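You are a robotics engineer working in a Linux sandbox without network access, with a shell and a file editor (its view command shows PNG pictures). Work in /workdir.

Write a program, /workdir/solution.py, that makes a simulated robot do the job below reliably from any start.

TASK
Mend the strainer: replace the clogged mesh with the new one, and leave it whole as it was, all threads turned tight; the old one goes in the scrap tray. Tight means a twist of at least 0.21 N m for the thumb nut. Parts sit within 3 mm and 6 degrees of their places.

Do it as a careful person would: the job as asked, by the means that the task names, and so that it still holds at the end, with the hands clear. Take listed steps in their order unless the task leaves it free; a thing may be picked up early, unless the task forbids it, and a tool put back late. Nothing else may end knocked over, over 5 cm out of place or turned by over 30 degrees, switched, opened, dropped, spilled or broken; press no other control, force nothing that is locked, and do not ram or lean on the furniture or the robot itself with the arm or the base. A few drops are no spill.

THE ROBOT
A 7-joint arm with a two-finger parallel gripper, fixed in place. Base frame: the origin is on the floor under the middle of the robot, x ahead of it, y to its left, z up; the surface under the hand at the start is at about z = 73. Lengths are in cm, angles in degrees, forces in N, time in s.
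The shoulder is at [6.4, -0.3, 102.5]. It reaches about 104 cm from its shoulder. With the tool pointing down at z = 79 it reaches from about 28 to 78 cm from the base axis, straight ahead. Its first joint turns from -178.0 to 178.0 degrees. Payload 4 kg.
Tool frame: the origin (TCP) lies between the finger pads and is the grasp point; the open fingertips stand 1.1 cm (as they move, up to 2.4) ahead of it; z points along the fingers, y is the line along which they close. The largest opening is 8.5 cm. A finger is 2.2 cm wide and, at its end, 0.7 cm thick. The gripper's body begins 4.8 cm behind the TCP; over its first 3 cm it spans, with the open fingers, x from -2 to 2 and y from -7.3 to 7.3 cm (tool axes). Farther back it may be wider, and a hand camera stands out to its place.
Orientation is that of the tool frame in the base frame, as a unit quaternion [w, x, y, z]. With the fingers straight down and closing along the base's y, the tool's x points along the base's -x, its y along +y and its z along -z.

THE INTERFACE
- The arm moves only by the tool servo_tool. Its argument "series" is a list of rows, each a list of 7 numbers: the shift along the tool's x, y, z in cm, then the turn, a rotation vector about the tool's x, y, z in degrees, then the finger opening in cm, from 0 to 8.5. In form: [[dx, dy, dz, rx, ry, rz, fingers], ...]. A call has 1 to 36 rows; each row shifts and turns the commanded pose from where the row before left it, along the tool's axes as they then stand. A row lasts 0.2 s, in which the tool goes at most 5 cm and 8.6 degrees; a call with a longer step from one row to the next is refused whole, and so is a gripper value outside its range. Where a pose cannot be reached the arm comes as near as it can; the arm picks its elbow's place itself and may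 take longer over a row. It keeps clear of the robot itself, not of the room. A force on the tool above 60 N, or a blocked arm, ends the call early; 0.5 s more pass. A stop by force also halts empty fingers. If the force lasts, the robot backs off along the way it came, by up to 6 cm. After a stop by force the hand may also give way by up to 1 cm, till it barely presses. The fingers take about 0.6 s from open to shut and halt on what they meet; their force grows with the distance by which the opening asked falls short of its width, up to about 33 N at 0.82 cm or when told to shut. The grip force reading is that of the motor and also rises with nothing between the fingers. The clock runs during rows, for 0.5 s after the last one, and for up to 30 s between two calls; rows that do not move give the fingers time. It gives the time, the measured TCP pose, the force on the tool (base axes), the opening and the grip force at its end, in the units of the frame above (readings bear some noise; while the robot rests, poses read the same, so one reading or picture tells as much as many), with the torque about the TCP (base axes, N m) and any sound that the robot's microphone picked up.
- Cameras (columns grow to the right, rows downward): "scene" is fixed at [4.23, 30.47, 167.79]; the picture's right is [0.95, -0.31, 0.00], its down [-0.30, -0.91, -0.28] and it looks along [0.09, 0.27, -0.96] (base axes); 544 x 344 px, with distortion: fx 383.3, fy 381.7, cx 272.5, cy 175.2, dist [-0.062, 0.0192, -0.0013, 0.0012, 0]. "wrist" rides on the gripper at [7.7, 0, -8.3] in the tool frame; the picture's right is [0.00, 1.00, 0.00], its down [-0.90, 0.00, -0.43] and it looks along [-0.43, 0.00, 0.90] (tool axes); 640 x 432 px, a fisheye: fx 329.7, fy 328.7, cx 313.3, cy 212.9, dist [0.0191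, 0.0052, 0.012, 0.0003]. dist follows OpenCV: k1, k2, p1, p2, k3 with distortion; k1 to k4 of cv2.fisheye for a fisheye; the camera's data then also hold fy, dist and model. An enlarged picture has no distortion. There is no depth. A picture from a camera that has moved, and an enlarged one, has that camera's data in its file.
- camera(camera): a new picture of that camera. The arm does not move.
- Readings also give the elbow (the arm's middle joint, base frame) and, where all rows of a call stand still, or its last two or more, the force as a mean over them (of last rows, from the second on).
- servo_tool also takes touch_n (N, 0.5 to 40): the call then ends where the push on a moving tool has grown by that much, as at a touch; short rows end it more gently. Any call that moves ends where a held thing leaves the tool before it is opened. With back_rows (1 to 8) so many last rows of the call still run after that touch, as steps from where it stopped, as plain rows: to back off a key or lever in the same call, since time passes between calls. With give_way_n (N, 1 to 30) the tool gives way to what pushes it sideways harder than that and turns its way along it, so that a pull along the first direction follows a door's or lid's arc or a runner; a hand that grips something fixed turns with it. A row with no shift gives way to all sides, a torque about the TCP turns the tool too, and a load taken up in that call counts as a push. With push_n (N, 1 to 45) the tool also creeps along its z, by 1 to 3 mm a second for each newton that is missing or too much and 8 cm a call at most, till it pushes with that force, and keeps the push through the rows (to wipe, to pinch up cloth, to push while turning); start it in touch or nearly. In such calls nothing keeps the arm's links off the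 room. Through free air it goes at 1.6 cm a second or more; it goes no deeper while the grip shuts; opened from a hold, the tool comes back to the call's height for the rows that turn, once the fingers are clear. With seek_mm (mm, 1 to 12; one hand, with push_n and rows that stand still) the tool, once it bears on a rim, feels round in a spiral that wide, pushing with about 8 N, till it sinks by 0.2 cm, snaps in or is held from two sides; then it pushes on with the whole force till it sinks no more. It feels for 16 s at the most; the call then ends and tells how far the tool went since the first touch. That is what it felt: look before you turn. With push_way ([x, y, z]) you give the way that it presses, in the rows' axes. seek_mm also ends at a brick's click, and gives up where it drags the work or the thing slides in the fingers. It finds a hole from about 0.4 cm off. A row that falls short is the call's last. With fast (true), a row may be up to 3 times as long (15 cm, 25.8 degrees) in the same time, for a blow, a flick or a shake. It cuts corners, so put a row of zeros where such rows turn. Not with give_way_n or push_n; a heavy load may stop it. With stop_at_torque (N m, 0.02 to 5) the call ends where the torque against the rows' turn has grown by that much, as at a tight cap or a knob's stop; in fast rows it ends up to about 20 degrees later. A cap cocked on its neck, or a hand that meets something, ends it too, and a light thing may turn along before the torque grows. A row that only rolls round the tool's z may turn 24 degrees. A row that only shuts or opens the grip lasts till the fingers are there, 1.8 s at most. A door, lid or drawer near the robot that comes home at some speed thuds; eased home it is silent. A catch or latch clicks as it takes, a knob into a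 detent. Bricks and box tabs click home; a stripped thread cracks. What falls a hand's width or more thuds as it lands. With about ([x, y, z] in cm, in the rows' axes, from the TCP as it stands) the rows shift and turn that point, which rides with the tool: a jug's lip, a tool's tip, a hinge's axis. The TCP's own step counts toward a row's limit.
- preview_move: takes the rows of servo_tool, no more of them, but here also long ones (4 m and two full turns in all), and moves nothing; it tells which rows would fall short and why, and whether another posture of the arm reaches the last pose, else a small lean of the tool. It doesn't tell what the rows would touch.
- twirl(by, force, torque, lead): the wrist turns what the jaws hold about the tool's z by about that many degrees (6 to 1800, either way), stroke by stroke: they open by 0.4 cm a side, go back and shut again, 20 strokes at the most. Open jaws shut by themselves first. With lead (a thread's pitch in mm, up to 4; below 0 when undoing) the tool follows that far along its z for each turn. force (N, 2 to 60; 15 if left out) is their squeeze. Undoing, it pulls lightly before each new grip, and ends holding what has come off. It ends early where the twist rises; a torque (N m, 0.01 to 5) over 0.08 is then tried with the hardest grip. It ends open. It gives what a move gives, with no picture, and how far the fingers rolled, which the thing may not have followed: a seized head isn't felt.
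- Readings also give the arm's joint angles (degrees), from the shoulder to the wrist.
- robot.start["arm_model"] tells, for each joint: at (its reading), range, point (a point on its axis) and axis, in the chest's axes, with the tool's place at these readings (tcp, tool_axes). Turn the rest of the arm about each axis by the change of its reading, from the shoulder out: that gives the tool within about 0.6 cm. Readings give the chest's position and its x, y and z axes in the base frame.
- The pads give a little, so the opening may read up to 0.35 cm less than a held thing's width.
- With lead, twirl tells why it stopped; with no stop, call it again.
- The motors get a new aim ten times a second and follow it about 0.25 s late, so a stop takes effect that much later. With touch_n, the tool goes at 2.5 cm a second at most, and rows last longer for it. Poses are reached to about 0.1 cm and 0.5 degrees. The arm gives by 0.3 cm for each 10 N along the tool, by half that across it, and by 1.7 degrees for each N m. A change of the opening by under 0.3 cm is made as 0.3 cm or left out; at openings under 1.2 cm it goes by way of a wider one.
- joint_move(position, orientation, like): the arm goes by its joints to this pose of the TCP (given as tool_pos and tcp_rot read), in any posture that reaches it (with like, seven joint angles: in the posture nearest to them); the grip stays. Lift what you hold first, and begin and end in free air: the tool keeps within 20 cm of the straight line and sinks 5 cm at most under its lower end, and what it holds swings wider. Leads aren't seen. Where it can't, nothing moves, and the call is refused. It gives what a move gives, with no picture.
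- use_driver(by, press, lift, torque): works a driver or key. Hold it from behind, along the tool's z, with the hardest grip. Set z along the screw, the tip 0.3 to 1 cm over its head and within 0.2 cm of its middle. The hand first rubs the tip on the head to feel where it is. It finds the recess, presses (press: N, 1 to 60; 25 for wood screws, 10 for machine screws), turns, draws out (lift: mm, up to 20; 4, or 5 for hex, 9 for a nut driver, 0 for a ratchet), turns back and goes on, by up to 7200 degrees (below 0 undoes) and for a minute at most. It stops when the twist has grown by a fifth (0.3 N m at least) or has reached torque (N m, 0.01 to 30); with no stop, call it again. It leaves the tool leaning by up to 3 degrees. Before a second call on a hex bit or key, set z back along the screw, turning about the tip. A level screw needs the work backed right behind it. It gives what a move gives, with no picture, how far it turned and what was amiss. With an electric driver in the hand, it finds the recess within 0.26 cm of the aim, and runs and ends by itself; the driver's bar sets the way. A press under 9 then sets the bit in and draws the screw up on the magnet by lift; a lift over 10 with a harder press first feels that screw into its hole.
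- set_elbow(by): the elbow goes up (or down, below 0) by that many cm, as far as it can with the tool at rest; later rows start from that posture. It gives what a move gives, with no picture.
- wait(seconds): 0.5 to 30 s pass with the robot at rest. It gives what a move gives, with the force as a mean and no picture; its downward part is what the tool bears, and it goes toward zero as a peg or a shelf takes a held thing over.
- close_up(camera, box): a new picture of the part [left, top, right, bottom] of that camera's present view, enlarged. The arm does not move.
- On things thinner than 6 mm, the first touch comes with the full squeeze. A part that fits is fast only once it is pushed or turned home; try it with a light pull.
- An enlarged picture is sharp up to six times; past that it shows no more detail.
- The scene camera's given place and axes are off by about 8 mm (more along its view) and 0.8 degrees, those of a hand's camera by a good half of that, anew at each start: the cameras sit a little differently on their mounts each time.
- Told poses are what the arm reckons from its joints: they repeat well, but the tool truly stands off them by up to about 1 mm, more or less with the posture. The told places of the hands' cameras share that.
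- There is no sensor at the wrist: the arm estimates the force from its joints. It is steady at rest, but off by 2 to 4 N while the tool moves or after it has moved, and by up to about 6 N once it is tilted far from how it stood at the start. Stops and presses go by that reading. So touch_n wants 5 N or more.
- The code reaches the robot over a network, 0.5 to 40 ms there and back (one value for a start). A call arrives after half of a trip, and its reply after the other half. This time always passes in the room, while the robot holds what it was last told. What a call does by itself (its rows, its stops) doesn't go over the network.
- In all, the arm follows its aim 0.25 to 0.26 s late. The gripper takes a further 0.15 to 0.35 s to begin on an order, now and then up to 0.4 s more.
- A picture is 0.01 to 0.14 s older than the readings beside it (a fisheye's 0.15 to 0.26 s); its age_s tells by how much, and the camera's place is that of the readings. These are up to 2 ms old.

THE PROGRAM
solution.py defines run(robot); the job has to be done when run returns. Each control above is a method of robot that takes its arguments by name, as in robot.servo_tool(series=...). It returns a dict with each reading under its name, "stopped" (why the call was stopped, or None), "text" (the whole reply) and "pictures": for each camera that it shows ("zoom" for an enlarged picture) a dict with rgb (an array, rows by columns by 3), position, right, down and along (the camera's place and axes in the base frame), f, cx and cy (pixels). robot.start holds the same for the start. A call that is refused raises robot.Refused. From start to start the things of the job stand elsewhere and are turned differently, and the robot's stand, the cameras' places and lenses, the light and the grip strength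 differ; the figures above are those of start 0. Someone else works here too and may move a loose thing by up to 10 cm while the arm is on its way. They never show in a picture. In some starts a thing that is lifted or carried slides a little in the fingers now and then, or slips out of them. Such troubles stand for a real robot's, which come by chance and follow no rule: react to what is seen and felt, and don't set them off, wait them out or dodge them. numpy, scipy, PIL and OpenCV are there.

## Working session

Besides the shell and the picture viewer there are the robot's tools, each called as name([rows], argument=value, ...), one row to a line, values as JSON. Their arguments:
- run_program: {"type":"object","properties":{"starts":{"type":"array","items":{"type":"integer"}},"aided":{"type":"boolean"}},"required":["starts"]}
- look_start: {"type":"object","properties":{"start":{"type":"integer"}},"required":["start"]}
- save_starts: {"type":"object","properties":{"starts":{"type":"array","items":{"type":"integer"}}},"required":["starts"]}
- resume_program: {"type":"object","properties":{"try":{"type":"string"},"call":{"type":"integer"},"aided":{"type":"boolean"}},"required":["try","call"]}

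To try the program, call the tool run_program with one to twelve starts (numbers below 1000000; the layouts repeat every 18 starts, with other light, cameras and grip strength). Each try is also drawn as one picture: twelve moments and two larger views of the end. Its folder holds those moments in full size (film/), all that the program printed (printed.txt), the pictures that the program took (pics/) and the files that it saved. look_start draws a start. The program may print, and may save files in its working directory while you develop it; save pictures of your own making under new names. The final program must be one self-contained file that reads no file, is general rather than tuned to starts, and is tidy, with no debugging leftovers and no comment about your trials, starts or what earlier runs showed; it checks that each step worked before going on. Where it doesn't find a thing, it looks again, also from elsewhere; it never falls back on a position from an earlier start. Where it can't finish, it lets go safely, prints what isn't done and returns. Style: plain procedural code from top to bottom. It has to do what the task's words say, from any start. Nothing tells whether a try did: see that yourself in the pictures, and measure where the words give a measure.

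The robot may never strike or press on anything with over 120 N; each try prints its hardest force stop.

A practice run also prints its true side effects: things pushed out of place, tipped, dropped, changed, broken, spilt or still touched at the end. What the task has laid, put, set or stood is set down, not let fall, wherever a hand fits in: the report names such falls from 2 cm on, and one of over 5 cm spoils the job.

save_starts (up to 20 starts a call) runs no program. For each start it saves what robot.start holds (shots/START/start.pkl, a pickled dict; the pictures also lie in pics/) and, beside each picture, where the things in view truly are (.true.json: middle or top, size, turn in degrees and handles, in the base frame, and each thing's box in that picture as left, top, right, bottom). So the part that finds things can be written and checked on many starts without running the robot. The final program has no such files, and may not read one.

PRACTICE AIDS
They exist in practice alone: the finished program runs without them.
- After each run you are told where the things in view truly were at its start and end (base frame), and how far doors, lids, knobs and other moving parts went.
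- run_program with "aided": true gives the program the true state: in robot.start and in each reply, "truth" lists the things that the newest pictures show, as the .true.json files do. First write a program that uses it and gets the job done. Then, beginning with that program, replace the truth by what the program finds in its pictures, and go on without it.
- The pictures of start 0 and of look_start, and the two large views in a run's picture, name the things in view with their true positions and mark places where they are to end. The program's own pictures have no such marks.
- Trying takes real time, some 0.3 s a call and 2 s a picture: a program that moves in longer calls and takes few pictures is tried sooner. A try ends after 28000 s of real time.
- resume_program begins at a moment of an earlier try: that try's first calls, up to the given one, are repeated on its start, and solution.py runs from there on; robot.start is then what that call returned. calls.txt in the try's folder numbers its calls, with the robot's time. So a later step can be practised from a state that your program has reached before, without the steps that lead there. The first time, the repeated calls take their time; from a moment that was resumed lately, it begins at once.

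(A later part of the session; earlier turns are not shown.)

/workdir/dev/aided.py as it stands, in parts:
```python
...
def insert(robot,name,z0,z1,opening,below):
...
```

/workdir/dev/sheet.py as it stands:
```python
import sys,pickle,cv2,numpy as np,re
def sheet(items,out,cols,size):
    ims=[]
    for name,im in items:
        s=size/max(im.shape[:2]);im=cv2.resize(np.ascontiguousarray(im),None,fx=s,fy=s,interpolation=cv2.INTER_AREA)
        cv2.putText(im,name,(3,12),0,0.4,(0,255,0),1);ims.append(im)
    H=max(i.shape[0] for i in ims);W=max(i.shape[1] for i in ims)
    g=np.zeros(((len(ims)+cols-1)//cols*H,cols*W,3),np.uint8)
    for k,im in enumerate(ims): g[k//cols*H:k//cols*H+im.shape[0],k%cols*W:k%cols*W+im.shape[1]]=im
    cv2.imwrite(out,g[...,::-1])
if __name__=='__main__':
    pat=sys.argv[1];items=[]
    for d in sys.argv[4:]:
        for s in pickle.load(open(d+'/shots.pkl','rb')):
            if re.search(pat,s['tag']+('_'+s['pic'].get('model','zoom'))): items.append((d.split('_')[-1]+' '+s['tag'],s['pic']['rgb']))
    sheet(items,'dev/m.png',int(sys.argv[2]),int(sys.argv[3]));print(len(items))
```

```bash
cd /workdir && grep -v '^         [A-Z]\[' runs/011_start2/log.txt | cut -c1-210 | sed -n 1,135p
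```

```text
===== find_strainer
   > likely_places cover [[58.5, -12.0], [77.5, -27.5]] cpu 0.3
  #1 servo {'n': 3} t 1.5 [45.47, 10.59, 112.02] F [0.3, -0.4, -1.1] tz 0.0 gap 8.53 0.1 q7 143.6  
  #2 joint {'position': [49.86797784068655, -10.049981061491936, 112.0]} t 9.3 [49.86, -10.02, 111.96] F [0.0, -0.8, 0.1] tz -0.05 gap 8.53 0.1 q7 -0.3  
  #3 servo {'n': 4} t 10.7 [48.83, -9.83, 111.06] F [0.9, -1.0, -0.4] tz -0.08 gap 8.53 0.1 q7 -0.1  
  #4 camera {}
   > likely_places cover [[57.3, -11.8], [78.5, 18.0]] cpu 0.1
  #5 close_up {'box': [265, 60, 363, 158]}
   > fit_part cover top [ 57.23 -11.84  85.88] axis [ 0. -0.  1.] sup 0.83 col 1.00 err [0.13 0.16 0.51] cpu 0.1
===== calibrate
  #6 servo {'n': 6} t 12.7 [54.55, -11.28, 98.32] F [-0.4, 0.1, 0.3] tz 0.09 gap 8.53 0.1 q7 0.4  
  #7 close_up {'box': [237, 65, 388, 216]}
   > fit_part cover top [ 57.27 -11.95  85.76] axis [0. 0. 1.] sup 0.87 col 1.00 err [0.17 0.05 0.38] cpu 0.2
  #8 servo {'n': 21} t 17.6 [54.59, -11.29, 98.31] F [0.2, -0.9, 0.3] tz -0.06 gap 8.53 0.1 q7 -107.7  
  #9 close_up {'box': [209, 127, 351, 270]}
   > fit_part cover top [ 57.25 -12.39  85.7 ] axis [-0.  0.  1.] sup 0.88 col 0.75 err [ 0.15 -0.39  0.32] cpu 0.1
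  #10 servo {'n': 5} t 19.3 [57.19, -11.86, 89.37] F [-0.4, -1.4, 0.4] tz -0.12 gap 8.53 0.2 q7 -105.1  
  #11 close_up {'box': [201, 137, 428, 364]}
   > fit_part cover top [ 57.22 -12.35  85.64] axis [-0. -0.  1.] sup 0.81 col 0.67 err [ 0.12 -0.35  0.27] cpu 0.1
  #12 servo {'n': 21} t 24.2 [57.24, -11.86, 89.41] F [0.6, 0.6, -0.2] tz -0.06 gap 8.53 0.1 q7 -2.1  
  #13 close_up {'box': [200, 136, 427, 363]}
   > fit_part cover top [ 57.28 -11.85  85.6 ] axis [ 0. -0.  1.] sup 0.81 col 0.67 err [0.18 0.15 0.23] cpu 0.1
  #14 servo {'n': 21} t 29.1 [57.21, -11.85, 89.36] F [0.0, -0.7, -1.8] tz -0.1 gap 8.53 0.0 q7 100.3  
  #15 close_up {'box': [201, 135, 429, 363]}
   > fit_part cover top [ 56.83 -12.07  85.61] axis [0. 0. 1.] sup 0.83 col 0.67 err [-0.27 -0.07  0.24] cpu 0.1
  #16 servo {'n': 5} t 30.8 [54.64, -11.28, 98.38] F [0.6, -0.2, 0.0] tz -0.03 gap 8.53 0.0 q7 103.6  
  #17 close_up {'box': [275, 127, 417, 269]}
   > fit_part cover top [ 56.79 -12.08  85.66] axis [0. 0. 1.] sup 0.87 col 0.75 err [-0.31 -0.08  0.29] cpu 0.1
   > solve_camera [ 0.17  0.02  0.2   0.12  0.34 -0.3   0.6 ] [ 57.12 -12.09  85.35] 0.85 err [ 0.02 -0.09 -0.03] cpu 0.1
  #18 servo {'n': 7} t 33.0 [57.08, -12.11, 90.83] F [-0.4, -1.3, 0.7] tz -0.09 gap 4.4 0.0 q7 74.8  
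  #19 servo {'n': 3} t 34.1 [57.14, -12.03, 89.85] F [0.7, -1.7, 0.5] tz -0.01 gap 4.44 0.0 q7 75.0  
  #20 servo {'touch_n': 7, 'n': 36} t 41.7 [57.2, -12.07, 87.56] F [0.6, -2.4, 1.4] tz -0.06 gap 4.44 0.5 q7 73.8 stopped in row 35: the force on the tool changed by as much as was asked; t 
  #21 servo {'n': 3} t 42.8 [57.14, -12.07, 88.04] F [0.0, -2.1, -2.0] tz 0.0 gap 4.44 0.0 q7 73.9  
   > solve_camera [ 0.17  0.02  0.19  0.12  0.34 -0.3   0.6 ] [ 57.12 -12.09  85.36] 0.85 err [ 0.02 -0.09 -0.02] cpu 0.0
===== unscrew_nut
  #22 servo {'n': 3} t 44.0 [57.21, -12.1, 92.02] F [0.5, -1.4, -0.3] tz -0.11 gap 4.4 0.0 q7 76.1  
  #23 servo {'n': 16} t 47.7 [57.18, -12.08, 97.06] F [0.2, 1.1, -1.6] tz -0.08 gap 8.53 0.0 q7 -2.7  
  #24 servo {'n': 7} t 49.6 [47.29, -9.78, 110.92] F [0.9, -0.9, -2.1] tz -0.09 gap 8.53 0.1 q7 -0.5  
  #25 camera {}
  #26 servo {'n': 8} t 51.8 [57.16, -12.15, 90.99] F [0.0, -1.9, -0.3] tz 0.12 gap 8.53 0.1 q7 -3.4  
  #27 servo {'n': 2} t 53.3 [57.15, -12.15, 90.98] F [0.0, -1.8, -0.3] tz 0.12 gap 4.64 0.1 q7 -3.4  
  #28 servo {'n': 3} t 54.4 [57.11, -12.12, 88.06] F [0.4, -1.9, -1.1] tz 0.01 gap 4.64 0.0 q7 -3.6  
  #29 servo {'n': 3} t 55.5 [57.13, -12.07, 87.98] F [0.6, -2.4, 0.4] tz -0.09 gap 4.64 0.0 q7 -3.7  
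  #30 twirl {'by': -800, 'force': 25, 'lead': -1.25} t 126.8 [57.12, -12.07, 88.23] F [-0.3, -2.3, -0.6] tz -0.13 gap 4.6 0.0 q7 170.3  {'fingers rolled': -741.0, 'strokes': 6}
  #31 servo {'n': 2} t 127.7 [57.11, -12.07, 88.22] F [-0.4, -2.3, -0.6] tz -0.12 gap 4.6 0.0 q7 170.3  
  #32 servo {'n': 33} t 134.8 [57.1, -12.03, 88.22] F [0.3, -1.2, -1.8] tz -0.16 gap 4.6 0.1 q7 1.0  
  #33 servo {'n': 3} t 135.9 [57.09, -12.17, 88.2] F [0.2, -0.6, -0.6] tz -0.17 gap 4.6 0.1 q7 0.7  
  #34 servo {'n': 2} t 137.4 [57.13, -12.11, 88.23] F [0.2, -0.3, -1.3] tz -0.14 gap 3.2 35.8 q7 0.6  
  #35 servo {'n': 7} t 139.3 [57.13, -12.11, 88.24] F [0.8, 0.0, -12.3] tz -0.09 gap 3.2 35.9 q7 1.0  
  #36 servo {'n': 7} t 141.3 [57.13, -12.11, 88.23] F [-1.4, 0.4, -1.5] tz -0.09 gap 3.2 35.5 q7 1.0  
   > pull_test False cpu 0.0
  #37 servo {'n': 2} t 142.4 [57.13, -12.11, 88.25] F [-0.2, -0.4, -2.5] tz -0.12 gap 4.56 0.0 q7 0.7  
  #38 servo {'n': 3} t 143.5 [57.13, -12.11, 88.23] F [-0.3, -0.5, -2.4] tz -0.12 gap 4.56 0.1 q7 0.7  
  #39 servo {'n': 3} t 144.6 [57.13, -12.11, 88.23] F [-0.1, -0.3, -2.6] tz -0.15 gap 4.56 0.0 q7 1.1  
  #40 twirl {'by': -800, 'force': 25, 'lead': -1.25} t 208.5 [57.12, -12.06, 88.5] F [-1.3, -0.4, -2.3] tz 0.01 gap 4.8 0.1 q7 170.5  {'fingers rolled': -740.0, 'strokes': 5}
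  #41 servo {'n': 2} t 209.5 [57.13, -12.06, 88.5] F [-1.3, -0.4, -2.3] tz 0.01 gap 4.48 0.0 q7 170.5  
  #42 servo {'n': 33} t 216.6 [57.05, -12.1, 88.56] F [0.5, -0.3, -1.3] tz -0.08 gap 4.48 0.0 q7 0.8  
  #43 servo {'n': 3} t 217.7 [57.16, -12.05, 88.42] F [-0.2, -1.5, -1.2] tz -0.08 gap 4.48 0.1 q7 0.8  
  #44 servo {'n': 2} t 219.5 [57.17, -12.1, 88.45] F [-0.6, -3.9, -0.9] tz -0.13 gap 3.16 35.8 q7 0.8  
  #45 servo {'n': 7} t 221.4 [57.17, -12.1, 88.45] F [1.2, -4.5, -7.9] tz -0.11 gap 3.16 36.2 q7 0.8  
  #46 servo {'n': 7} t 223.4 [57.17, -12.1, 88.45] F [-1.2, -4.2, -0.5] tz -0.16 gap 3.16 36.2 q7 0.3  
   > pull_test False cpu 0.0
  #47 servo {'n': 2} t 224.5 [57.2, -12.06, 88.46] F [-1.3, -0.6, -0.9] tz 0.05 gap 4.67 0.2 q7 0.3  
  #48 servo {'n': 3} t 225.6 [57.1, -12.03, 88.49] F [-0.7, -0.4, -1.7] tz 0.01 gap 4.67 0.0 q7 0.3  
  #49 servo {'n': 3} t 226.7 [57.07, -12.15, 88.48] F [-0.5, 0.5, -1.3] tz -0.06 gap 4.67 0.1 q7 0.8  
  #50 twirl {'by': -800, 'force': 25, 'lead': -1.25} t 287.5 [57.11, -12.15, 89.14] F [-0.7, -0.3, -3.5] tz -0.18 gap 3.16 35.3 q7 169.7 it has come off its thread and is still held {'fingers rolled': -740.0, '
  #51 servo {'n': 4} t 288.9 [57.11, -12.12, 90.41] F [0.4, -0.6, -0.5] tz -0.02 gap 3.16 35.7 q7 170.9  
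===== lay_aside nut
   > free_spot [57.12  3.41 73.01] cpu 0.0
   > choose_turn nut roll 0 lean 0 cpu 0.0
  #52 servo {'n': 31} t 295.6 [57.06, 3.37, 90.37] F [-0.1, -0.8, -1.4] tz -0.07 gap 3.16 35.9 q7 -3.2  
  #53 close_up {'box': [183, 169, 433, 419]}
   > fit_part nut top [56.96  3.36 89.26] axis [0.01 0.01 1.  ] sup 0.95 col 1.00 err [-0.04 -0.14 -0.14] cpu 0.1
   > measure_hold hold [-0.1   0.    1.11] lean 0.0 cpu 0.1
  #54 servo {'n': 7} t 297.6 [57.13, 3.51, 79.73] F [-0.2, -1.4, -0.2] tz -0.09 gap 3.16 35.7 q7 -4.3  
  #55 close_up {'box': [184, 171, 431, 419]}
   > fit_part nut top [57.03  3.5  78.63] axis [0.02 0.   1.  ] sup 0.93 col 1.00 err [-0.07 -0.1  -0.17] cpu 0.1
   > measure_hold hold [-0.1  0.   1.1] lean 0.0 cpu 0.1
  #56 servo {'touch_n': 6, 'n': 36} t 305.4 [57.23, 3.5, 75.59] F [-0.9, -0.5, 2.3] tz 0.08 gap 3.16 35.8 q7 -4.1  
  #57 servo {'touch_n': 6, 'n': 5} t 306.7 [57.2, 3.5, 75.57] F [-0.5, -0.3, 0.9] tz 0.07 gap 3.12 35.6 q7 -4.1 stopped in row 4: the force on the tool changed by as much as was asked; th 
  #58 servo {'n': 2} t 308.2 [57.21, 3.5, 75.57] F [0.1, -0.3, 0.4] tz 0.08 gap 5.52 0.0 q7 -4.1  
  #59 servo {'n': 4} t 309.5 [57.18, 3.5, 79.59] F [-1.0, 0.8, -1.3] tz -0.05 gap 5.52 0.1 q7 -3.8  
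  #60 close_up {'box': [222, 152, 399, 329]}
   > fit_part nut top [57.23  3.48 74.63] axis [0. 0. 1.] sup 0.93 col 1.00 err [ 0.03 -0.12  0.03] cpu 0.1
===== lay_aside cover
  #61 servo {'n': 6} t 311.4 [57.11, 3.51, 91.96] F [-0.6, -0.8, -1.4] tz 0.01 gap 5.52 0.0 q7 -2.8  
  #62 servo {'n': 6} t 313.1 [57.09, 3.48, 97.05] F [0.0, -1.3, -1.5] tz -0.08 gap 8.53 0.0 q7 -22.7  
  #63 servo {'n': 8} t 315.2 [47.43, -9.68, 111.1] F [1.1, 1.8, -0.9] tz -0.15 gap 8.53 0.0 q7 0.0  
  #64 camera {}
   > likely_places cover [[57.6, -12.1]] cpu 0.0
  #65 close_up {'box': [261, 46, 359, 144]}
   > fit_part cover top [ 57.11 -12.13  85.51] axis [-0.  0.  1.] sup 0.93 col 1.00 err [ 0.01 -0.13  0.13] cpu 0.1
   > choose_turn cover roll 0 lean 0 cpu 0.0
  #66 servo {'n': 8} t 317.5 [57.16, -12.12, 92.96] F [0.0, 1.1, 0.6] tz 0.06 gap 7.84 0.1 q7 2.8  
  #67 servo {'n': 3} t 318.7 [57.0, -12.14, 89.53] F [0.4, -0.8, -1.7] tz -0.04 gap 7.84 0.1 q7 2.1  
  #68 close_up {'box': [180, 121, 434, 375]}
   > fit_part cover top [ 57.11 -12.09  85.39] axis [-0.  0.  1.] sup 0.90 col 1.00 err [ 0.01 -0.09  0.02] cpu 0.1
  #69 servo {'n': 3} t 319.9 [57.14, -12.12, 88.56] F [-0.4, -1.0, 0.5] tz -0.06 gap 7.84 0.1 q7 2.5  
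  #70 servo {'touch_n': 7, 'n': 29} t 326.2 [57.21, -12.06, 85.13] F [-0.9, -0.2, 0.9] tz 0.02 gap 7.84 0.1 q7 2.7  
  #71 servo {'n': 2} t 328.2 [57.22, -12.06, 85.15] F [-1.6, 0.0, 0.8] tz 0.04 gap 5.55 35.6 q7 2.7  
  #72 servo {'n': 14} t 331.6 [57.24, -12.03, 96.8] F [-0.9, 0.3, -3.5] tz -0.1 gap 5.55 35.6 q7 2.1  
   > free_spot [47.62  8.41 73.01] cpu 0.0
   > choose_turn cover roll 0 lean 0 cpu 0.0
  #73 servo {'n': 12} t 334.5 [47.78, 8.47, 96.81] F [-1.2, -0.6, -1.9] tz -0.05 gap 5.55 35.7 q7 -1.9  
  #74 close_up {'box': [172, 161, 442, 432]}
   > fit_part cover top [47.65  8.46 97.02] axis [-0.01 -0.    1.  ] sup 0.94 col 1.00 err [-0.05 -0.04 -0.06] cpu 0.1
   > measure_hold hold [-0.12 -0.01 -0.21] lean 0.0 cpu 0.1
  #75 servo {'n': 7} t 336.5 [47.75, 8.38, 86.11] F [0.0, -1.0, -1.3] tz -0.06 gap 5.55 35.9 q7 -2.8  
  #76 close_up {'box': [172, 162, 442, 432]}
   > fit_part cover top [47.64  8.38 86.34] axis [-0.01  0.    1.  ] sup 0.93 col 1.00 err [ 0.04 -0.12 -0.03] cpu 0.1
   > measure_hold hold [-0.11 -0.02 -0.23] lean 0.0 cpu 0.1
  #77 servo {'touch_n': 6, 'n': 36} t 344.4 [47.76, 8.39, 82.12] F [0.1, -0.5, 1.4] tz 0.05 gap 5.55 35.5 q7 -2.7 stopped in row 36: the force on the tool changed by as much as was asked; t 
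  #78 servo {'n': 2} t 345.8 [47.76, 8.4, 82.13] F [0.1, -0.4, 1.3] tz 0.05 gap 7.8 0.1 q7 -2.7  
  #79 servo {'n': 4} t 347.1 [47.74, 8.37, 87.37] F [-0.5, -1.4, -2.3] tz -0.12 gap 7.8 0.2 q7 -2.2  
  #80 close_up {'box': [192, 126, 422, 356]}
   > fit_part cover top [47.71  8.32 82.39] axis [-0.  0.  1.] sup 0.99 col 1.00 err [ 0.11 -0.08  0.02] cpu 0.1
===== lay_aside retainer
  #81 servo {'n': 4} t 348.5 [47.74, 8.41, 92.06] F [-1.2, -0.7, -2.3] tz -0.07 gap 7.8 0.0 q7 -2.2  
  #82 servo {'n': 7} t 350.4 [47.72, 8.33, 96.97] F [-0.2, 0.2, -2.0] tz -0.11 gap 8.48 0.1 q7 -31.8  
  #83 servo {'n': 8} t 352.6 [47.27, -9.65, 111.13] F [-0.4, 0.5, -2.2] tz -0.1 gap 8.48 0.1 q7 1.0  
  #84 camera {}
   > likely_places retainer [[57.6, -12.1]] cpu 0.0
  #85 close_up {'box': [265, 50, 355, 140]}
   > fit_part retainer top [ 57.13 -12.12  84.3 ] axis [-0.  0.  1.] sup 0.93 col 1.00 err [ 0.03 -0.12 -0.1 ] cpu 0.1
   > choose_turn retainer roll 0 lean 0 cpu 0.0
  #86 servo {'n': 8} t 354.9 [57.15, -12.09, 92.91] F [-0.7, -2.1, -1.0] tz 0.0 gap 6.2 0.1 q7 5.1  
  #87 servo {'n': 4} t 356.2 [57.1, -12.13, 88.29] F [0.3, -1.4, 0.2] tz 0.13 gap 6.2 0.2 q7 6.1  
  #88 close_up {'box': [201, 143, 414, 356]}
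   > fit_part retainer top [ 57.08 -12.09  84.35] axis [-0.  0.  1.] sup 0.94 col 0.92 err [-0.02 -0.09 -0.05] cpu 0.1
  #89 servo {'n': 3} t 357.5 [57.11, -12.13, 87.58] F [-1.1, -1.3, 0.4] tz -0.03 gap 6.2 0.0 q7 6.2  
  #90 servo {'touch_n': 7, 'n': 17} t 361.4 [57.13, -12.12, 85.58] F [0.1, -0.2, 0.8] tz -0.04 gap 6.2 0.1 q7 6.0  
  #91 servo {'n': 2} t 362.7 [57.12, -12.12, 85.58] F [0.1, -0.1, 0.9] tz -0.04 gap 3.69 35.4 q7 6.0  
  #92 servo {'n': 7} t 364.6 [57.14, -12.1, 90.37] F [-0.7, -0.4, -2.2] tz -0.04 gap 3.69 35.7 q7 5.3  
   > free_spot [61.12 13.41 73.01] cpu 0.0
   > choose_turn retainer roll 0 lean 0 cpu 0.0
```

View /workdir/runs/011_start7/film.png

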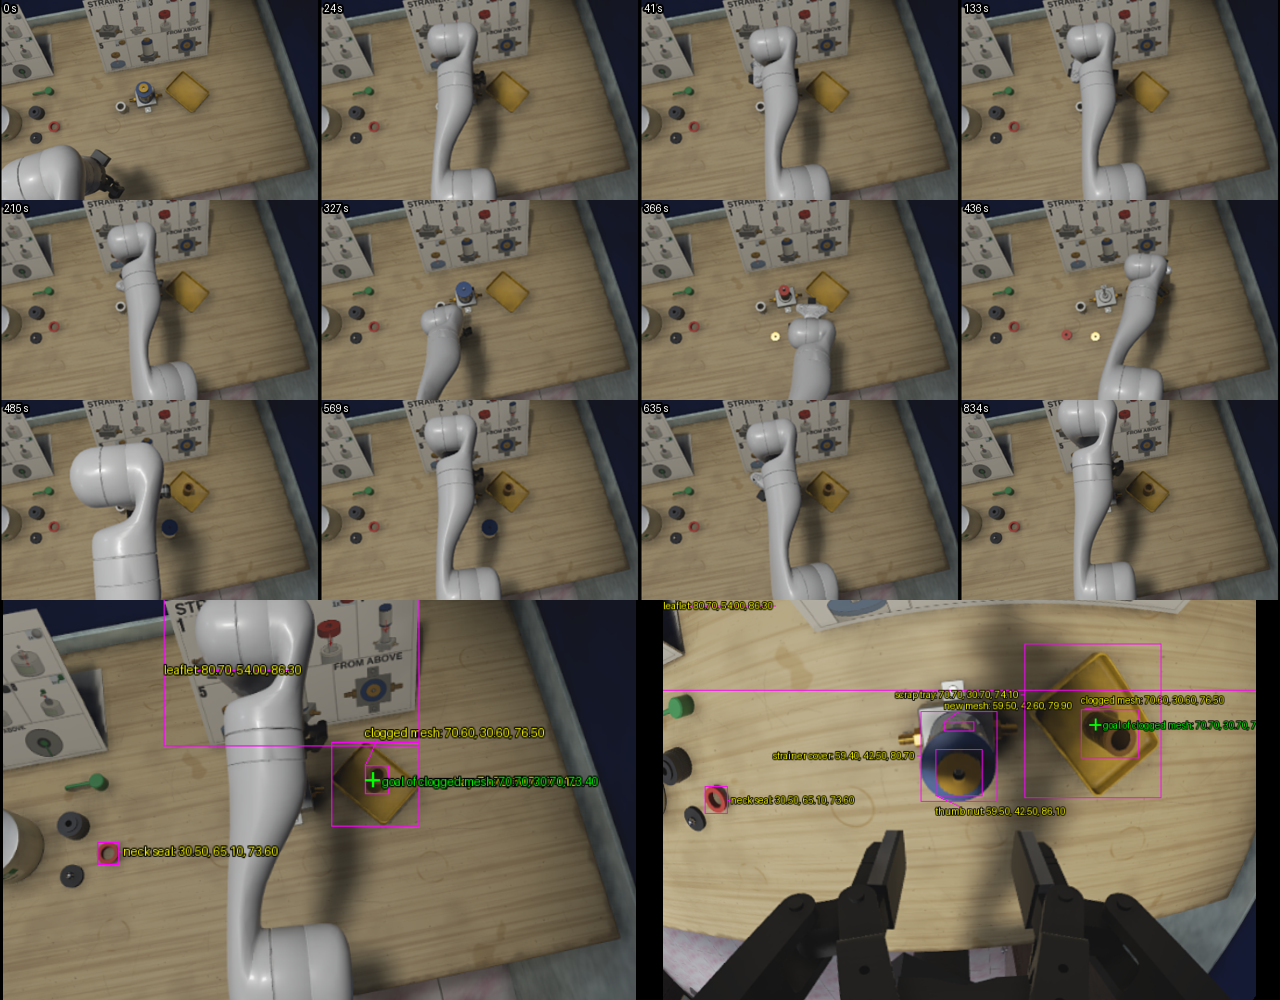

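```bash
cd /workdir && cat > dev/lg.sh <<'E'
#!/bin/sh
# usage: lg.sh run from to
grep -v '^         [A-Z]\[' /workdir/runs/$1/log.txt | awk -v a="#$2" -v b="#$3" '$1==a{p=1} $1==b{p=0} p' | grep -v close_up | sed -e 's/ cpu [0-9.]*//' -e 's/stopped in row \([0-9]*\): the force on the tool.*/TOUCH \1/' | cut -c1-190
E
chmod +x dev/lg.sh; dev/lg.sh 011_start2 176 300
cat > dev/view.py <<'E'
import sys,pickle,cv2,numpy as np,re
sys.path.insert(0,'dev')
from sheet import sheet
def load(d):
    S=pickle.load(open(d+'/shots.pkl','rb'))
    for s in S:
        s['pic']['rgb']=cv2.imdecode(s['pic']['rgb'],1);s['pic']['table tint']=s['tint']
    return S
if __name__=='__main__':
    items=[]
    for d in sys.argv[4:]:
        for s in load(d):
            if re.search(sys.argv[1],s['tag']+'_'+s['pic'].get('model','zoom')): items.append((d.split('start')[-1]+' '+s['tag'],s['pic']['rgb']))
    sheet(items,'dev/m.png',int(sys.argv[2]),int(sys.argv[3]));print(len(items))
E
python dev/view.py 'discard' 7 260 runs/011_start2
```

```text
  #176 servo {'n': 5} t 503.5 [45.37, -3.56, 82.98] F [-0.2, -0.1, 0.0] tz -0.02 gap 6.04 0.0 q7 2.8  
   > fit_part new mesh top [45.3  -3.49 79.16] axis [-0.  0.  1.] sup 0.94 col 1.00 err [ 0.   -0.09 -0.04]
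  #178 servo {'n': 3} t 504.8 [45.3, -3.46, 82.33] F [0.6, -1.5, -0.6] tz -0.03 gap 6.04 0.0 q7 2.0  
  #179 servo {'touch_n': 7, 'n': 27} t 510.7 [45.33, -3.46, 79.04] F [-0.5, -0.4, 0.0] tz 0.03 gap 6.04 0.1 q7 2.9  
  #180 servo {'n': 2} t 512.4 [45.34, -3.47, 79.05] F [-0.6, -0.5, 0.0] tz 0.01 gap 3.48 21.0 q7 3.0  
  #181 servo {'n': 17} t 516.3 [45.28, -3.51, 93.97] F [-1.0, -1.7, -3.3] tz -0.04 gap 3.48 21.0 q7 1.7  
   > choose_turn new mesh roll 0 lean 0
  #182 servo {'n': 8} t 518.5 [57.2, -12.03, 93.78] F [-2.1, -0.7, -2.2] tz 0.13 gap 3.48 21.1 q7 3.0  
   > fit_part new mesh top [ 57.16 -12.03  93.88] axis [-0.    0.01  1.  ] sup 0.77 col 1.00 err [-0.04 -0.03 -0.02]
   > measure_hold hold [-0.04  0.01 -0.1 ] lean 0.0
  #184 servo {'n': 3} t 519.7 [57.16, -12.14, 93.37] F [0.0, 0.6, -0.8] tz 0.04 gap 3.48 20.7 q7 3.2  
  #185 servo {'n': 3} t 520.8 [57.17, -12.12, 92.84] F [-1.6, -1.2, 0.5] tz 0.03 gap 3.48 20.6 q7 3.2  
  #186 servo {'touch_n': 7, 'n': 36} t 528.5 [57.14, -12.15, 88.4] F [-0.8, -1.7, 1.2] tz -0.08 gap 3.48 21.3 q7 3.0  
  #187 servo {'touch_n': 7, 'n': 36} t 536.3 [57.16, -12.14, 84.11] F [-1.1, -0.7, 0.5] tz 0.01 gap 3.48 21.2 q7 3.3  
  #188 servo {'touch_n': 7, 'n': 15} t 539.9 [57.17, -12.15, 82.86] F [-0.5, -1.4, 0.8] tz -0.03 gap 3.48 21.0 q7 3.4 TOUCH 15
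  #189 servo {'n': 2} t 541.2 [57.17, -12.16, 82.86] F [-0.3, -1.6, 0.6] tz -0.04 gap 6.08 0.1 q7 3.4  
  #190 servo {'n': 4} t 542.5 [57.17, -12.06, 87.98] F [-1.1, -1.3, -3.1] tz 0.01 gap 6.08 0.0 q7 3.8  
   > fit_part new mesh top [ 57.12 -12.17  82.97] axis [-0.  0.  1.] sup 0.85 col 1.00 err [ 0.02 -0.17 -0.03]
===== refit retainer
  #192 servo {'n': 4} t 544.0 [57.21, -12.1, 92.06] F [0.5, -1.7, -1.5] tz 0.06 gap 6.08 0.1 q7 2.7  
  #193 servo {'n': 4} t 545.3 [57.13, -12.08, 96.93] F [-0.7, 0.0, -1.5] tz -0.07 gap 8.53 0.1 q7 3.1  
  #194 servo {'n': 7} t 547.2 [47.45, -9.81, 111.08] F [-0.3, -1.2, -2.6] tz -0.1 gap 8.53 0.0 q7 1.2  
  #195 camera {}
   > likely_places retainer [[61.1, 13.4], [52.9, 23.7]]
   > fit_part retainer top [61.19 13.41 74.07] axis [-0. -0.  1.] sup 0.95 col 1.00 err [ 0.09 -0.19 -0.33]
   > choose_turn retainer roll 0 lean 0
  #197 servo {'n': 11} t 550.1 [61.23, 13.36, 92.94] F [-0.5, -0.4, -1.2] tz -0.17 gap 6.24 0.0 q7 -2.1  
  #198 servo {'n': 6} t 551.9 [61.27, 13.42, 78.09] F [-1.1, 0.1, -0.9] tz 0.03 gap 6.24 0.1 q7 -2.4  
   > fit_part retainer top [61.15 13.44 74.39] axis [-0.  0.  1.] sup 0.96 col 1.00 err [ 0.05 -0.16 -0.01]
  #200 servo {'n': 3} t 553.1 [61.11, 13.37, 77.66] F [0.4, -0.5, 0.0] tz -0.05 gap 6.24 0.0 q7 -2.4  
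  #201 servo {'touch_n': 7, 'n': 18} t 557.2 [61.13, 13.37, 75.65] F [-0.3, -0.4, 0.2] tz -0.08 gap 6.24 0.1 q7 -2.0  
  #202 servo {'n': 2} t 558.7 [61.18, 13.42, 75.68] F [-0.3, -1.5, -1.5] tz -0.08 gap 3.69 35.8 q7 -2.4  
  #203 servo {'n': 17} t 562.7 [61.18, 13.36, 90.32] F [-0.9, 0.3, -1.1] tz -0.02 gap 3.69 35.3 q7 -1.9  
   > choose_turn retainer roll 0 lean 0
  #204 servo {'n': 13} t 565.8 [57.13, -12.1, 90.38] F [-0.8, 0.5, -1.9] tz -0.18 gap 3.69 35.8 q7 2.4  
   > fit_part retainer top [ 57.11 -12.09  89.16] axis [-0. -0.  1.] sup 0.84 col 0.83 err [-0.09 -0.09 -0.04]
   > measure_hold hold [-0.02 -0.    1.22] lean 0.0
  #206 servo {'n': 3} t 567.0 [57.2, -12.11, 89.8] F [-0.7, -1.1, -0.2] tz 0.02 gap 3.69 35.3 q7 2.0  
  #207 servo {'n': 3} t 568.1 [57.12, -12.07, 89.38] F [1.0, -1.5, 2.0] tz 0.01 gap 3.69 35.6 q7 1.5  
  #208 servo {'touch_n': 7, 'n': 36} t 576.1 [57.17, -12.1, 85.58] F [0.1, -1.0, -0.4] tz 0.08 gap 3.69 35.8 q7 1.9 TOUCH 36
  #209 servo {'n': 2} t 577.6 [57.21, -12.0, 85.59] F [0.0, -2.1, 0.0] tz 0.08 gap 6.2 0.0 q7 1.8  
  #210 servo {'n': 3} t 578.7 [57.15, -12.08, 89.47] F [0.3, -0.4, -2.9] tz -0.06 gap 6.2 0.1 q7 2.1  
   > fit_part retainer top [ 57.15 -12.1   84.36] axis [-0.  0.  1.] sup 0.96 col 1.00 err [-0.05 -0.1  -0.04]
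===== refit cover
  #212 servo {'n': 3} t 579.9 [57.15, -12.08, 91.92] F [0.2, -0.8, -2.2] tz -0.05 gap 6.2 0.1 q7 1.6  
  #213 servo {'n': 4} t 581.2 [57.13, -12.12, 97.06] F [-0.4, -1.4, -2.2] tz 0.02 gap 8.48 0.1 q7 2.2  
  #214 servo {'n': 7} t 583.1 [47.36, -9.67, 110.93] F [0.5, -1.8, -0.3] tz 0.04 gap 8.48 0.0 q7 0.4  
  #215 camera {}
   > likely_places cover [[47.9, 8.2]]
   > fit_part cover top [47.71  8.17 82.32] axis [-0. -0.  1.] sup 0.99 col 1.00 err [ 0.11 -0.23 -0.05]
   > choose_turn cover roll 0 lean 0
  #217 servo {'n': 9} t 585.6 [47.72, 8.26, 92.98] F [0.3, -2.1, -1.0] tz 0.08 gap 7.8 0.1 q7 -2.9  
  #218 servo {'n': 4} t 587.0 [47.72, 8.1, 86.32] F [-0.5, 0.1, 0.7] tz 0.0 gap 7.8 0.2 q7 -3.6  
   > fit_part cover top [47.69  8.34 82.4 ] axis [-0.  0.  1.] sup 1.00 col 1.00 err [ 0.09 -0.06  0.02]
  #220 servo {'n': 3} t 588.2 [47.67, 8.32, 85.63] F [-1.0, -0.7, 0.4] tz 0.01 gap 7.8 0.0 q7 -4.0  
  #221 servo {'touch_n': 7, 'n': 30} t 594.7 [47.75, 8.33, 82.03] F [-1.2, -1.3, 1.6] tz 0.09 gap 7.8 0.0 q7 -4.9  
  #222 servo {'n': 2} t 596.7 [47.74, 8.32, 82.04] F [0.1, -1.1, 0.6] tz -0.01 gap 5.55 34.8 q7 -5.2  
  #223 servo {'n': 17} t 600.6 [47.67, 8.27, 96.77] F [-0.5, -1.9, -2.5] tz -0.05 gap 5.55 35.9 q7 -2.5  
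   > choose_turn cover roll 0 lean 0
  #224 servo {'n': 11} t 603.4 [57.26, -12.04, 96.71] F [-0.1, -0.9, -1.4] tz 0.01 gap 5.55 35.3 q7 1.6  
   > fit_part cover top [ 57.23 -12.02  97.01] axis [ 0. -0.  1.] sup 0.90 col 1.00 err [ 0.03 -0.12  0.03]
   > measure_hold hold [-0.03 -0.01 -0.3 ] lean 0.0
  #226 servo {'n': 3} t 604.6 [57.17, -12.14, 96.29] F [-1.0, -0.6, -1.8] tz -0.05 gap 5.55 35.6 q7 1.3  
  #227 servo {'n': 3} t 605.7 [57.08, -12.1, 95.81] F [0.2, -1.1, -1.5] tz -0.07 gap 5.55 35.7 q7 1.7  
  #228 servo {'touch_n': 9, 'n': 15} t 609.2 [57.07, -12.14, 90.04] F [-0.2, -1.3, 0.6] tz 0.03 gap 5.55 35.9 q7 1.3  
  #229 servo {'touch_n': 9, 'n': 5} t 610.8 [57.18, -12.07, 88.04] F [-1.1, -0.4, -0.4] tz -0.01 gap 5.55 35.6 q7 1.7  
  #230 servo {'touch_n': 9, 'n': 2} t 611.7 [57.14, -12.08, 87.23] F [-0.4, -0.5, -0.4] tz 0.03 gap 5.55 35.8 q7 1.8  
   > fit_part cover top [ 57.13 -12.08  87.52] axis [0. 0. 1.] sup 0.91 col 1.00 err [ 0.03 -0.08  0.04]
   > measure_hold hold [-0.01  0.01 -0.29] lean 0.0
  #232 servo {'touch_n': 7, 'n': 23} t 616.9 [57.17, -12.07, 85.05] F [0.4, 0.0, 0.9] tz 0.07 gap 5.55 34.9 q7 1.8 TOUCH 23
  #233 servo {'n': 2} t 618.6 [57.17, -12.07, 85.05] F [0.6, -0.1, 0.5] tz 0.08 gap 7.8 0.1 q7 1.8  
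  #234 servo {'n': 4} t 620.0 [57.13, -12.09, 90.4] F [-0.4, -0.8, -1.6] tz -0.05 gap 7.8 0.1 q7 1.3  
   > fit_part cover top [ 57.14 -12.07  85.38] axis [-0.  0.  1.] sup 0.92 col 1.00 err [ 0.04 -0.17  0.  ]
===== start_nut
  #236 servo {'n': 3} t 621.2 [57.16, -12.08, 91.97] F [0.1, -0.2, -1.2] tz -0.1 gap 7.8 0.1 q7 1.7  
  #237 servo {'n': 4} t 622.5 [57.16, -12.11, 97.06] F [0.1, -1.7, -1.5] tz -0.1 gap 8.53 0.0 q7 1.3  
  #238 servo {'n': 7} t 624.4 [47.31, -9.79, 110.98] F [-0.9, -1.1, -1.5] tz -0.06 gap 8.48 0.0 q7 0.5  
  #239 camera {}
   > likely_places nut [[57.4, 3.4], [58.1, -6.8], [55.6, -6.8], [52.4, -9.3]]
   > fit_part nut top [57.22  3.32 74.82] axis [-0. -0.  1.] sup 0.93 col 1.00 err [ 0.02 -0.28  0.22]
   > choose_turn nut roll 0 lean 0
  #241 servo {'n': 9} t 627.1 [57.24, 3.29, 92.96] F [0.1, -1.0, -0.1] tz 0.02 gap 5.6 0.1 q7 -1.6  
  #242 servo {'n': 6} t 628.8 [57.15, 3.42, 78.77] F [-0.2, -1.2, -0.5] tz -0.04 gap 5.6 0.0 q7 -2.0  
   > fit_part nut top [57.24  3.47 74.61] axis [0. 0. 1.] sup 0.94 col 1.00 err [ 0.04 -0.13  0.01]
  #244 servo {'n': 3} t 630.0 [57.28, 3.38, 77.85] F [-0.9, -2.0, 0.1] tz 0.01 gap 5.6 0.0 q7 -2.5  
  #245 servo {'touch_n': 7, 'n': 19} t 634.4 [57.25, 3.47, 75.59] F [0.7, -1.5, -0.9] tz 0.06 gap 5.6 0.0 q7 -2.1  
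  #246 servo {'n': 2} t 635.9 [57.25, 3.48, 75.59] F [0.4, -1.4, -1.0] tz 0.1 gap 3.16 35.6 q7 -2.1  
  #247 servo {'n': 17} t 639.8 [57.26, 3.47, 90.44] F [-0.3, -2.0, -2.6] tz -0.05 gap 3.16 36.1 q7 -2.0  
   > choose_turn nut roll 0 lean 0
  #248 servo {'n': 9} t 642.1 [57.15, -12.07, 90.22] F [-0.1, 0.5, -1.6] tz 0.03 gap 3.16 35.6 q7 1.6  
   > fit_part nut top [ 57.03 -12.05  89.14] axis [ 0.02 -0.01  1.  ] sup 0.96 col 1.00 err [-0.07 -0.15 -0.06]
   > measure_hold hold [-0.12  0.01  1.08] lean 0.0
  #250 servo {'n': 24} t 647.6 [57.01, -11.98, 90.05] F [0.4, -1.0, -2.7] tz -0.05 gap 3.16 35.3 q7 121.2  
   > fit_part nut top [ 57.06 -12.06  89.  ] axis [-0.    0.01  1.  ] sup 0.92 col 1.00 err [ 0.06 -0.16 -0.1 ]
   > measure_hold hold [-0.09 -0.    1.05] lean 0.0
  #252 servo {'n': 3} t 648.8 [57.02, -11.99, 89.61] F [-0.4, -1.3, -0.7] tz 0.01 gap 3.16 35.6 q7 121.9  
  #253 servo {'n': 3} t 649.9 [57.11, -12.0, 89.3] F [-1.2, -0.9, -1.2] tz 0.01 gap 3.16 35.8 q7 121.4  
  #254 servo {'touch_n': 6, 'n': 9} t 651.9 [57.08, -12.06, 88.62] F [0.4, -0.9, -1.0] tz 0.1 gap 3.12 36.2 q7 121.1 TOUCH 7
  #255 servo {'n': 36} t 659.6 [57.1, -12.13, 88.59] F [1.9, -2.6, -2.2] tz -0.04 gap 3.12 35.7 q7 -74.4  
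  #256 servo {'n': 10} t 662.1 [57.07, -12.1, 88.58] F [0.4, -2.1, -3.4] tz -0.07 gap 3.12 35.5 q7 -117.5  
  #257 servo {'n': 7} t 664.0 [57.07, -12.11, 88.58] F [1.6, -0.9, -14.2] tz 0.03 gap 3.12 36.4 q7 -117.8  
  #258 servo {'n': 7} t 665.9 [57.08, -12.11, 88.58] F [-1.2, 0.0, -3.8] tz 0.09 gap 3.12 36.1 q7 -117.6  
   > pull_test False
===== tighten_nut
  #259 servo {'n': 2} t 667.2 [57.09, -12.13, 88.7] F [0.5, 0.0, -1.0] tz -0.15 gap 4.6 0.0 q7 -117.6  
  #260 servo {'n': 24} t 672.6 [57.05, -12.04, 88.45] F [0.9, -1.3, -1.4] tz -0.01 gap 4.6 0.1 q7 1.9  
  #261 servo {'n': 3} t 673.7 [57.14, -12.06, 88.54] F [-0.8, -0.6, -1.7] tz -0.08 gap 4.6 0.0 q7 1.4  
  #262 twirl {'by': 1800, 'force': 20, 'lead': 1.25, 'torque': 0.35} t 738.7 [57.12, -12.12, 88.31] F [0.1, -1.8, -1.5] tz -0.13 gap 4.76 0.0 q7 -169.6  {'fingers rolled': 920.0, 'strokes': 
  #263 servo {'n': 2} t 739.6 [57.12, -12.12, 88.31] F [0.1, -1.8, -1.6] tz -0.13 gap 4.76 0.0 q7 -169.6  
  #264 servo {'n': 33} t 746.7 [57.12, -12.08, 88.27] F [-0.3, -0.2, -0.9] tz -0.13 gap 4.76 0.1 q7 1.5  
  #265 servo {'n': 3} t 747.9 [57.13, -12.08, 88.27] F [-0.1, 0.3, -1.2] tz -0.02 gap 4.76 0.2 q7 1.1  
  #266 twirl {'by': 1800, 'force': 20, 'lead': 1.25, 'torque': 0.35} t 812.6 [57.21, -12.17, 88.16] F [-0.8, -1.1, 0.5] tz -0.04 gap 4.72 0.1 q7 -170.1  {'fingers rolled': 920.0, 'strokes': 
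  #267 servo {'n': 2} t 813.5 [57.21, -12.17, 88.15] F [-0.7, -1.2, 0.5] tz -0.04 gap 4.72 0.0 q7 -170.1  
  #268 servo {'n': 33} t 820.6 [57.19, -12.19, 88.13] F [0.7, 0.3, -0.7] tz 0.06 gap 4.72 0.0 q7 1.3  
  #269 servo {'n': 3} t 821.7 [57.1, -12.05, 88.12] F [0.8, -0.7, -1.3] tz -0.02 gap 4.72 0.0 q7 1.6  
  #270 twirl {'by': 1800, 'force': 20, 'lead': 1.25, 'torque': 0.35} t 836.1 [57.09, -12.09, 88.09] F [0.0, 1.2, -1.7] tz 0.13 gap 4.8 0.0 q7 9.3 the twist at the wrist rose to the torque as
  #271 servo {'n': 2} t 837.0 [57.09, -12.09, 88.09] F [0.0, 1.2, -1.8] tz 0.13 gap 4.8 0.0 q7 9.3  
  #272 servo {'n': 4} t 838.3 [57.08, -12.07, 88.07] F [0.0, -0.3, -0.6] tz 0.0 gap 4.8 0.0 q7 1.7  
  #273 servo {'n': 3} t 839.4 [57.2, -12.12, 88.14] F [-0.8, -1.5, -1.9] tz -0.03 gap 4.8 0.0 q7 1.7  
  #274 servo {'n': 3} t 840.5 [57.09, -12.11, 90.96] F [1.2, 1.6, -0.7] tz 0.02 gap 4.8 0.1 q7 1.2  
   > fit_part nut top [ 57.13 -12.12  87.01] axis [ 0. -0.  1.] sup 0.89 col 1.00 err [ 0.03 -0.12  0.11]
===== withdraw
  #276 servo {'n': 4} t 842.0 [57.03, -12.08, 98.01] F [-1.0, -0.7, 0.1] tz -0.13 gap 4.8 0.0 q7 1.1  
24
```

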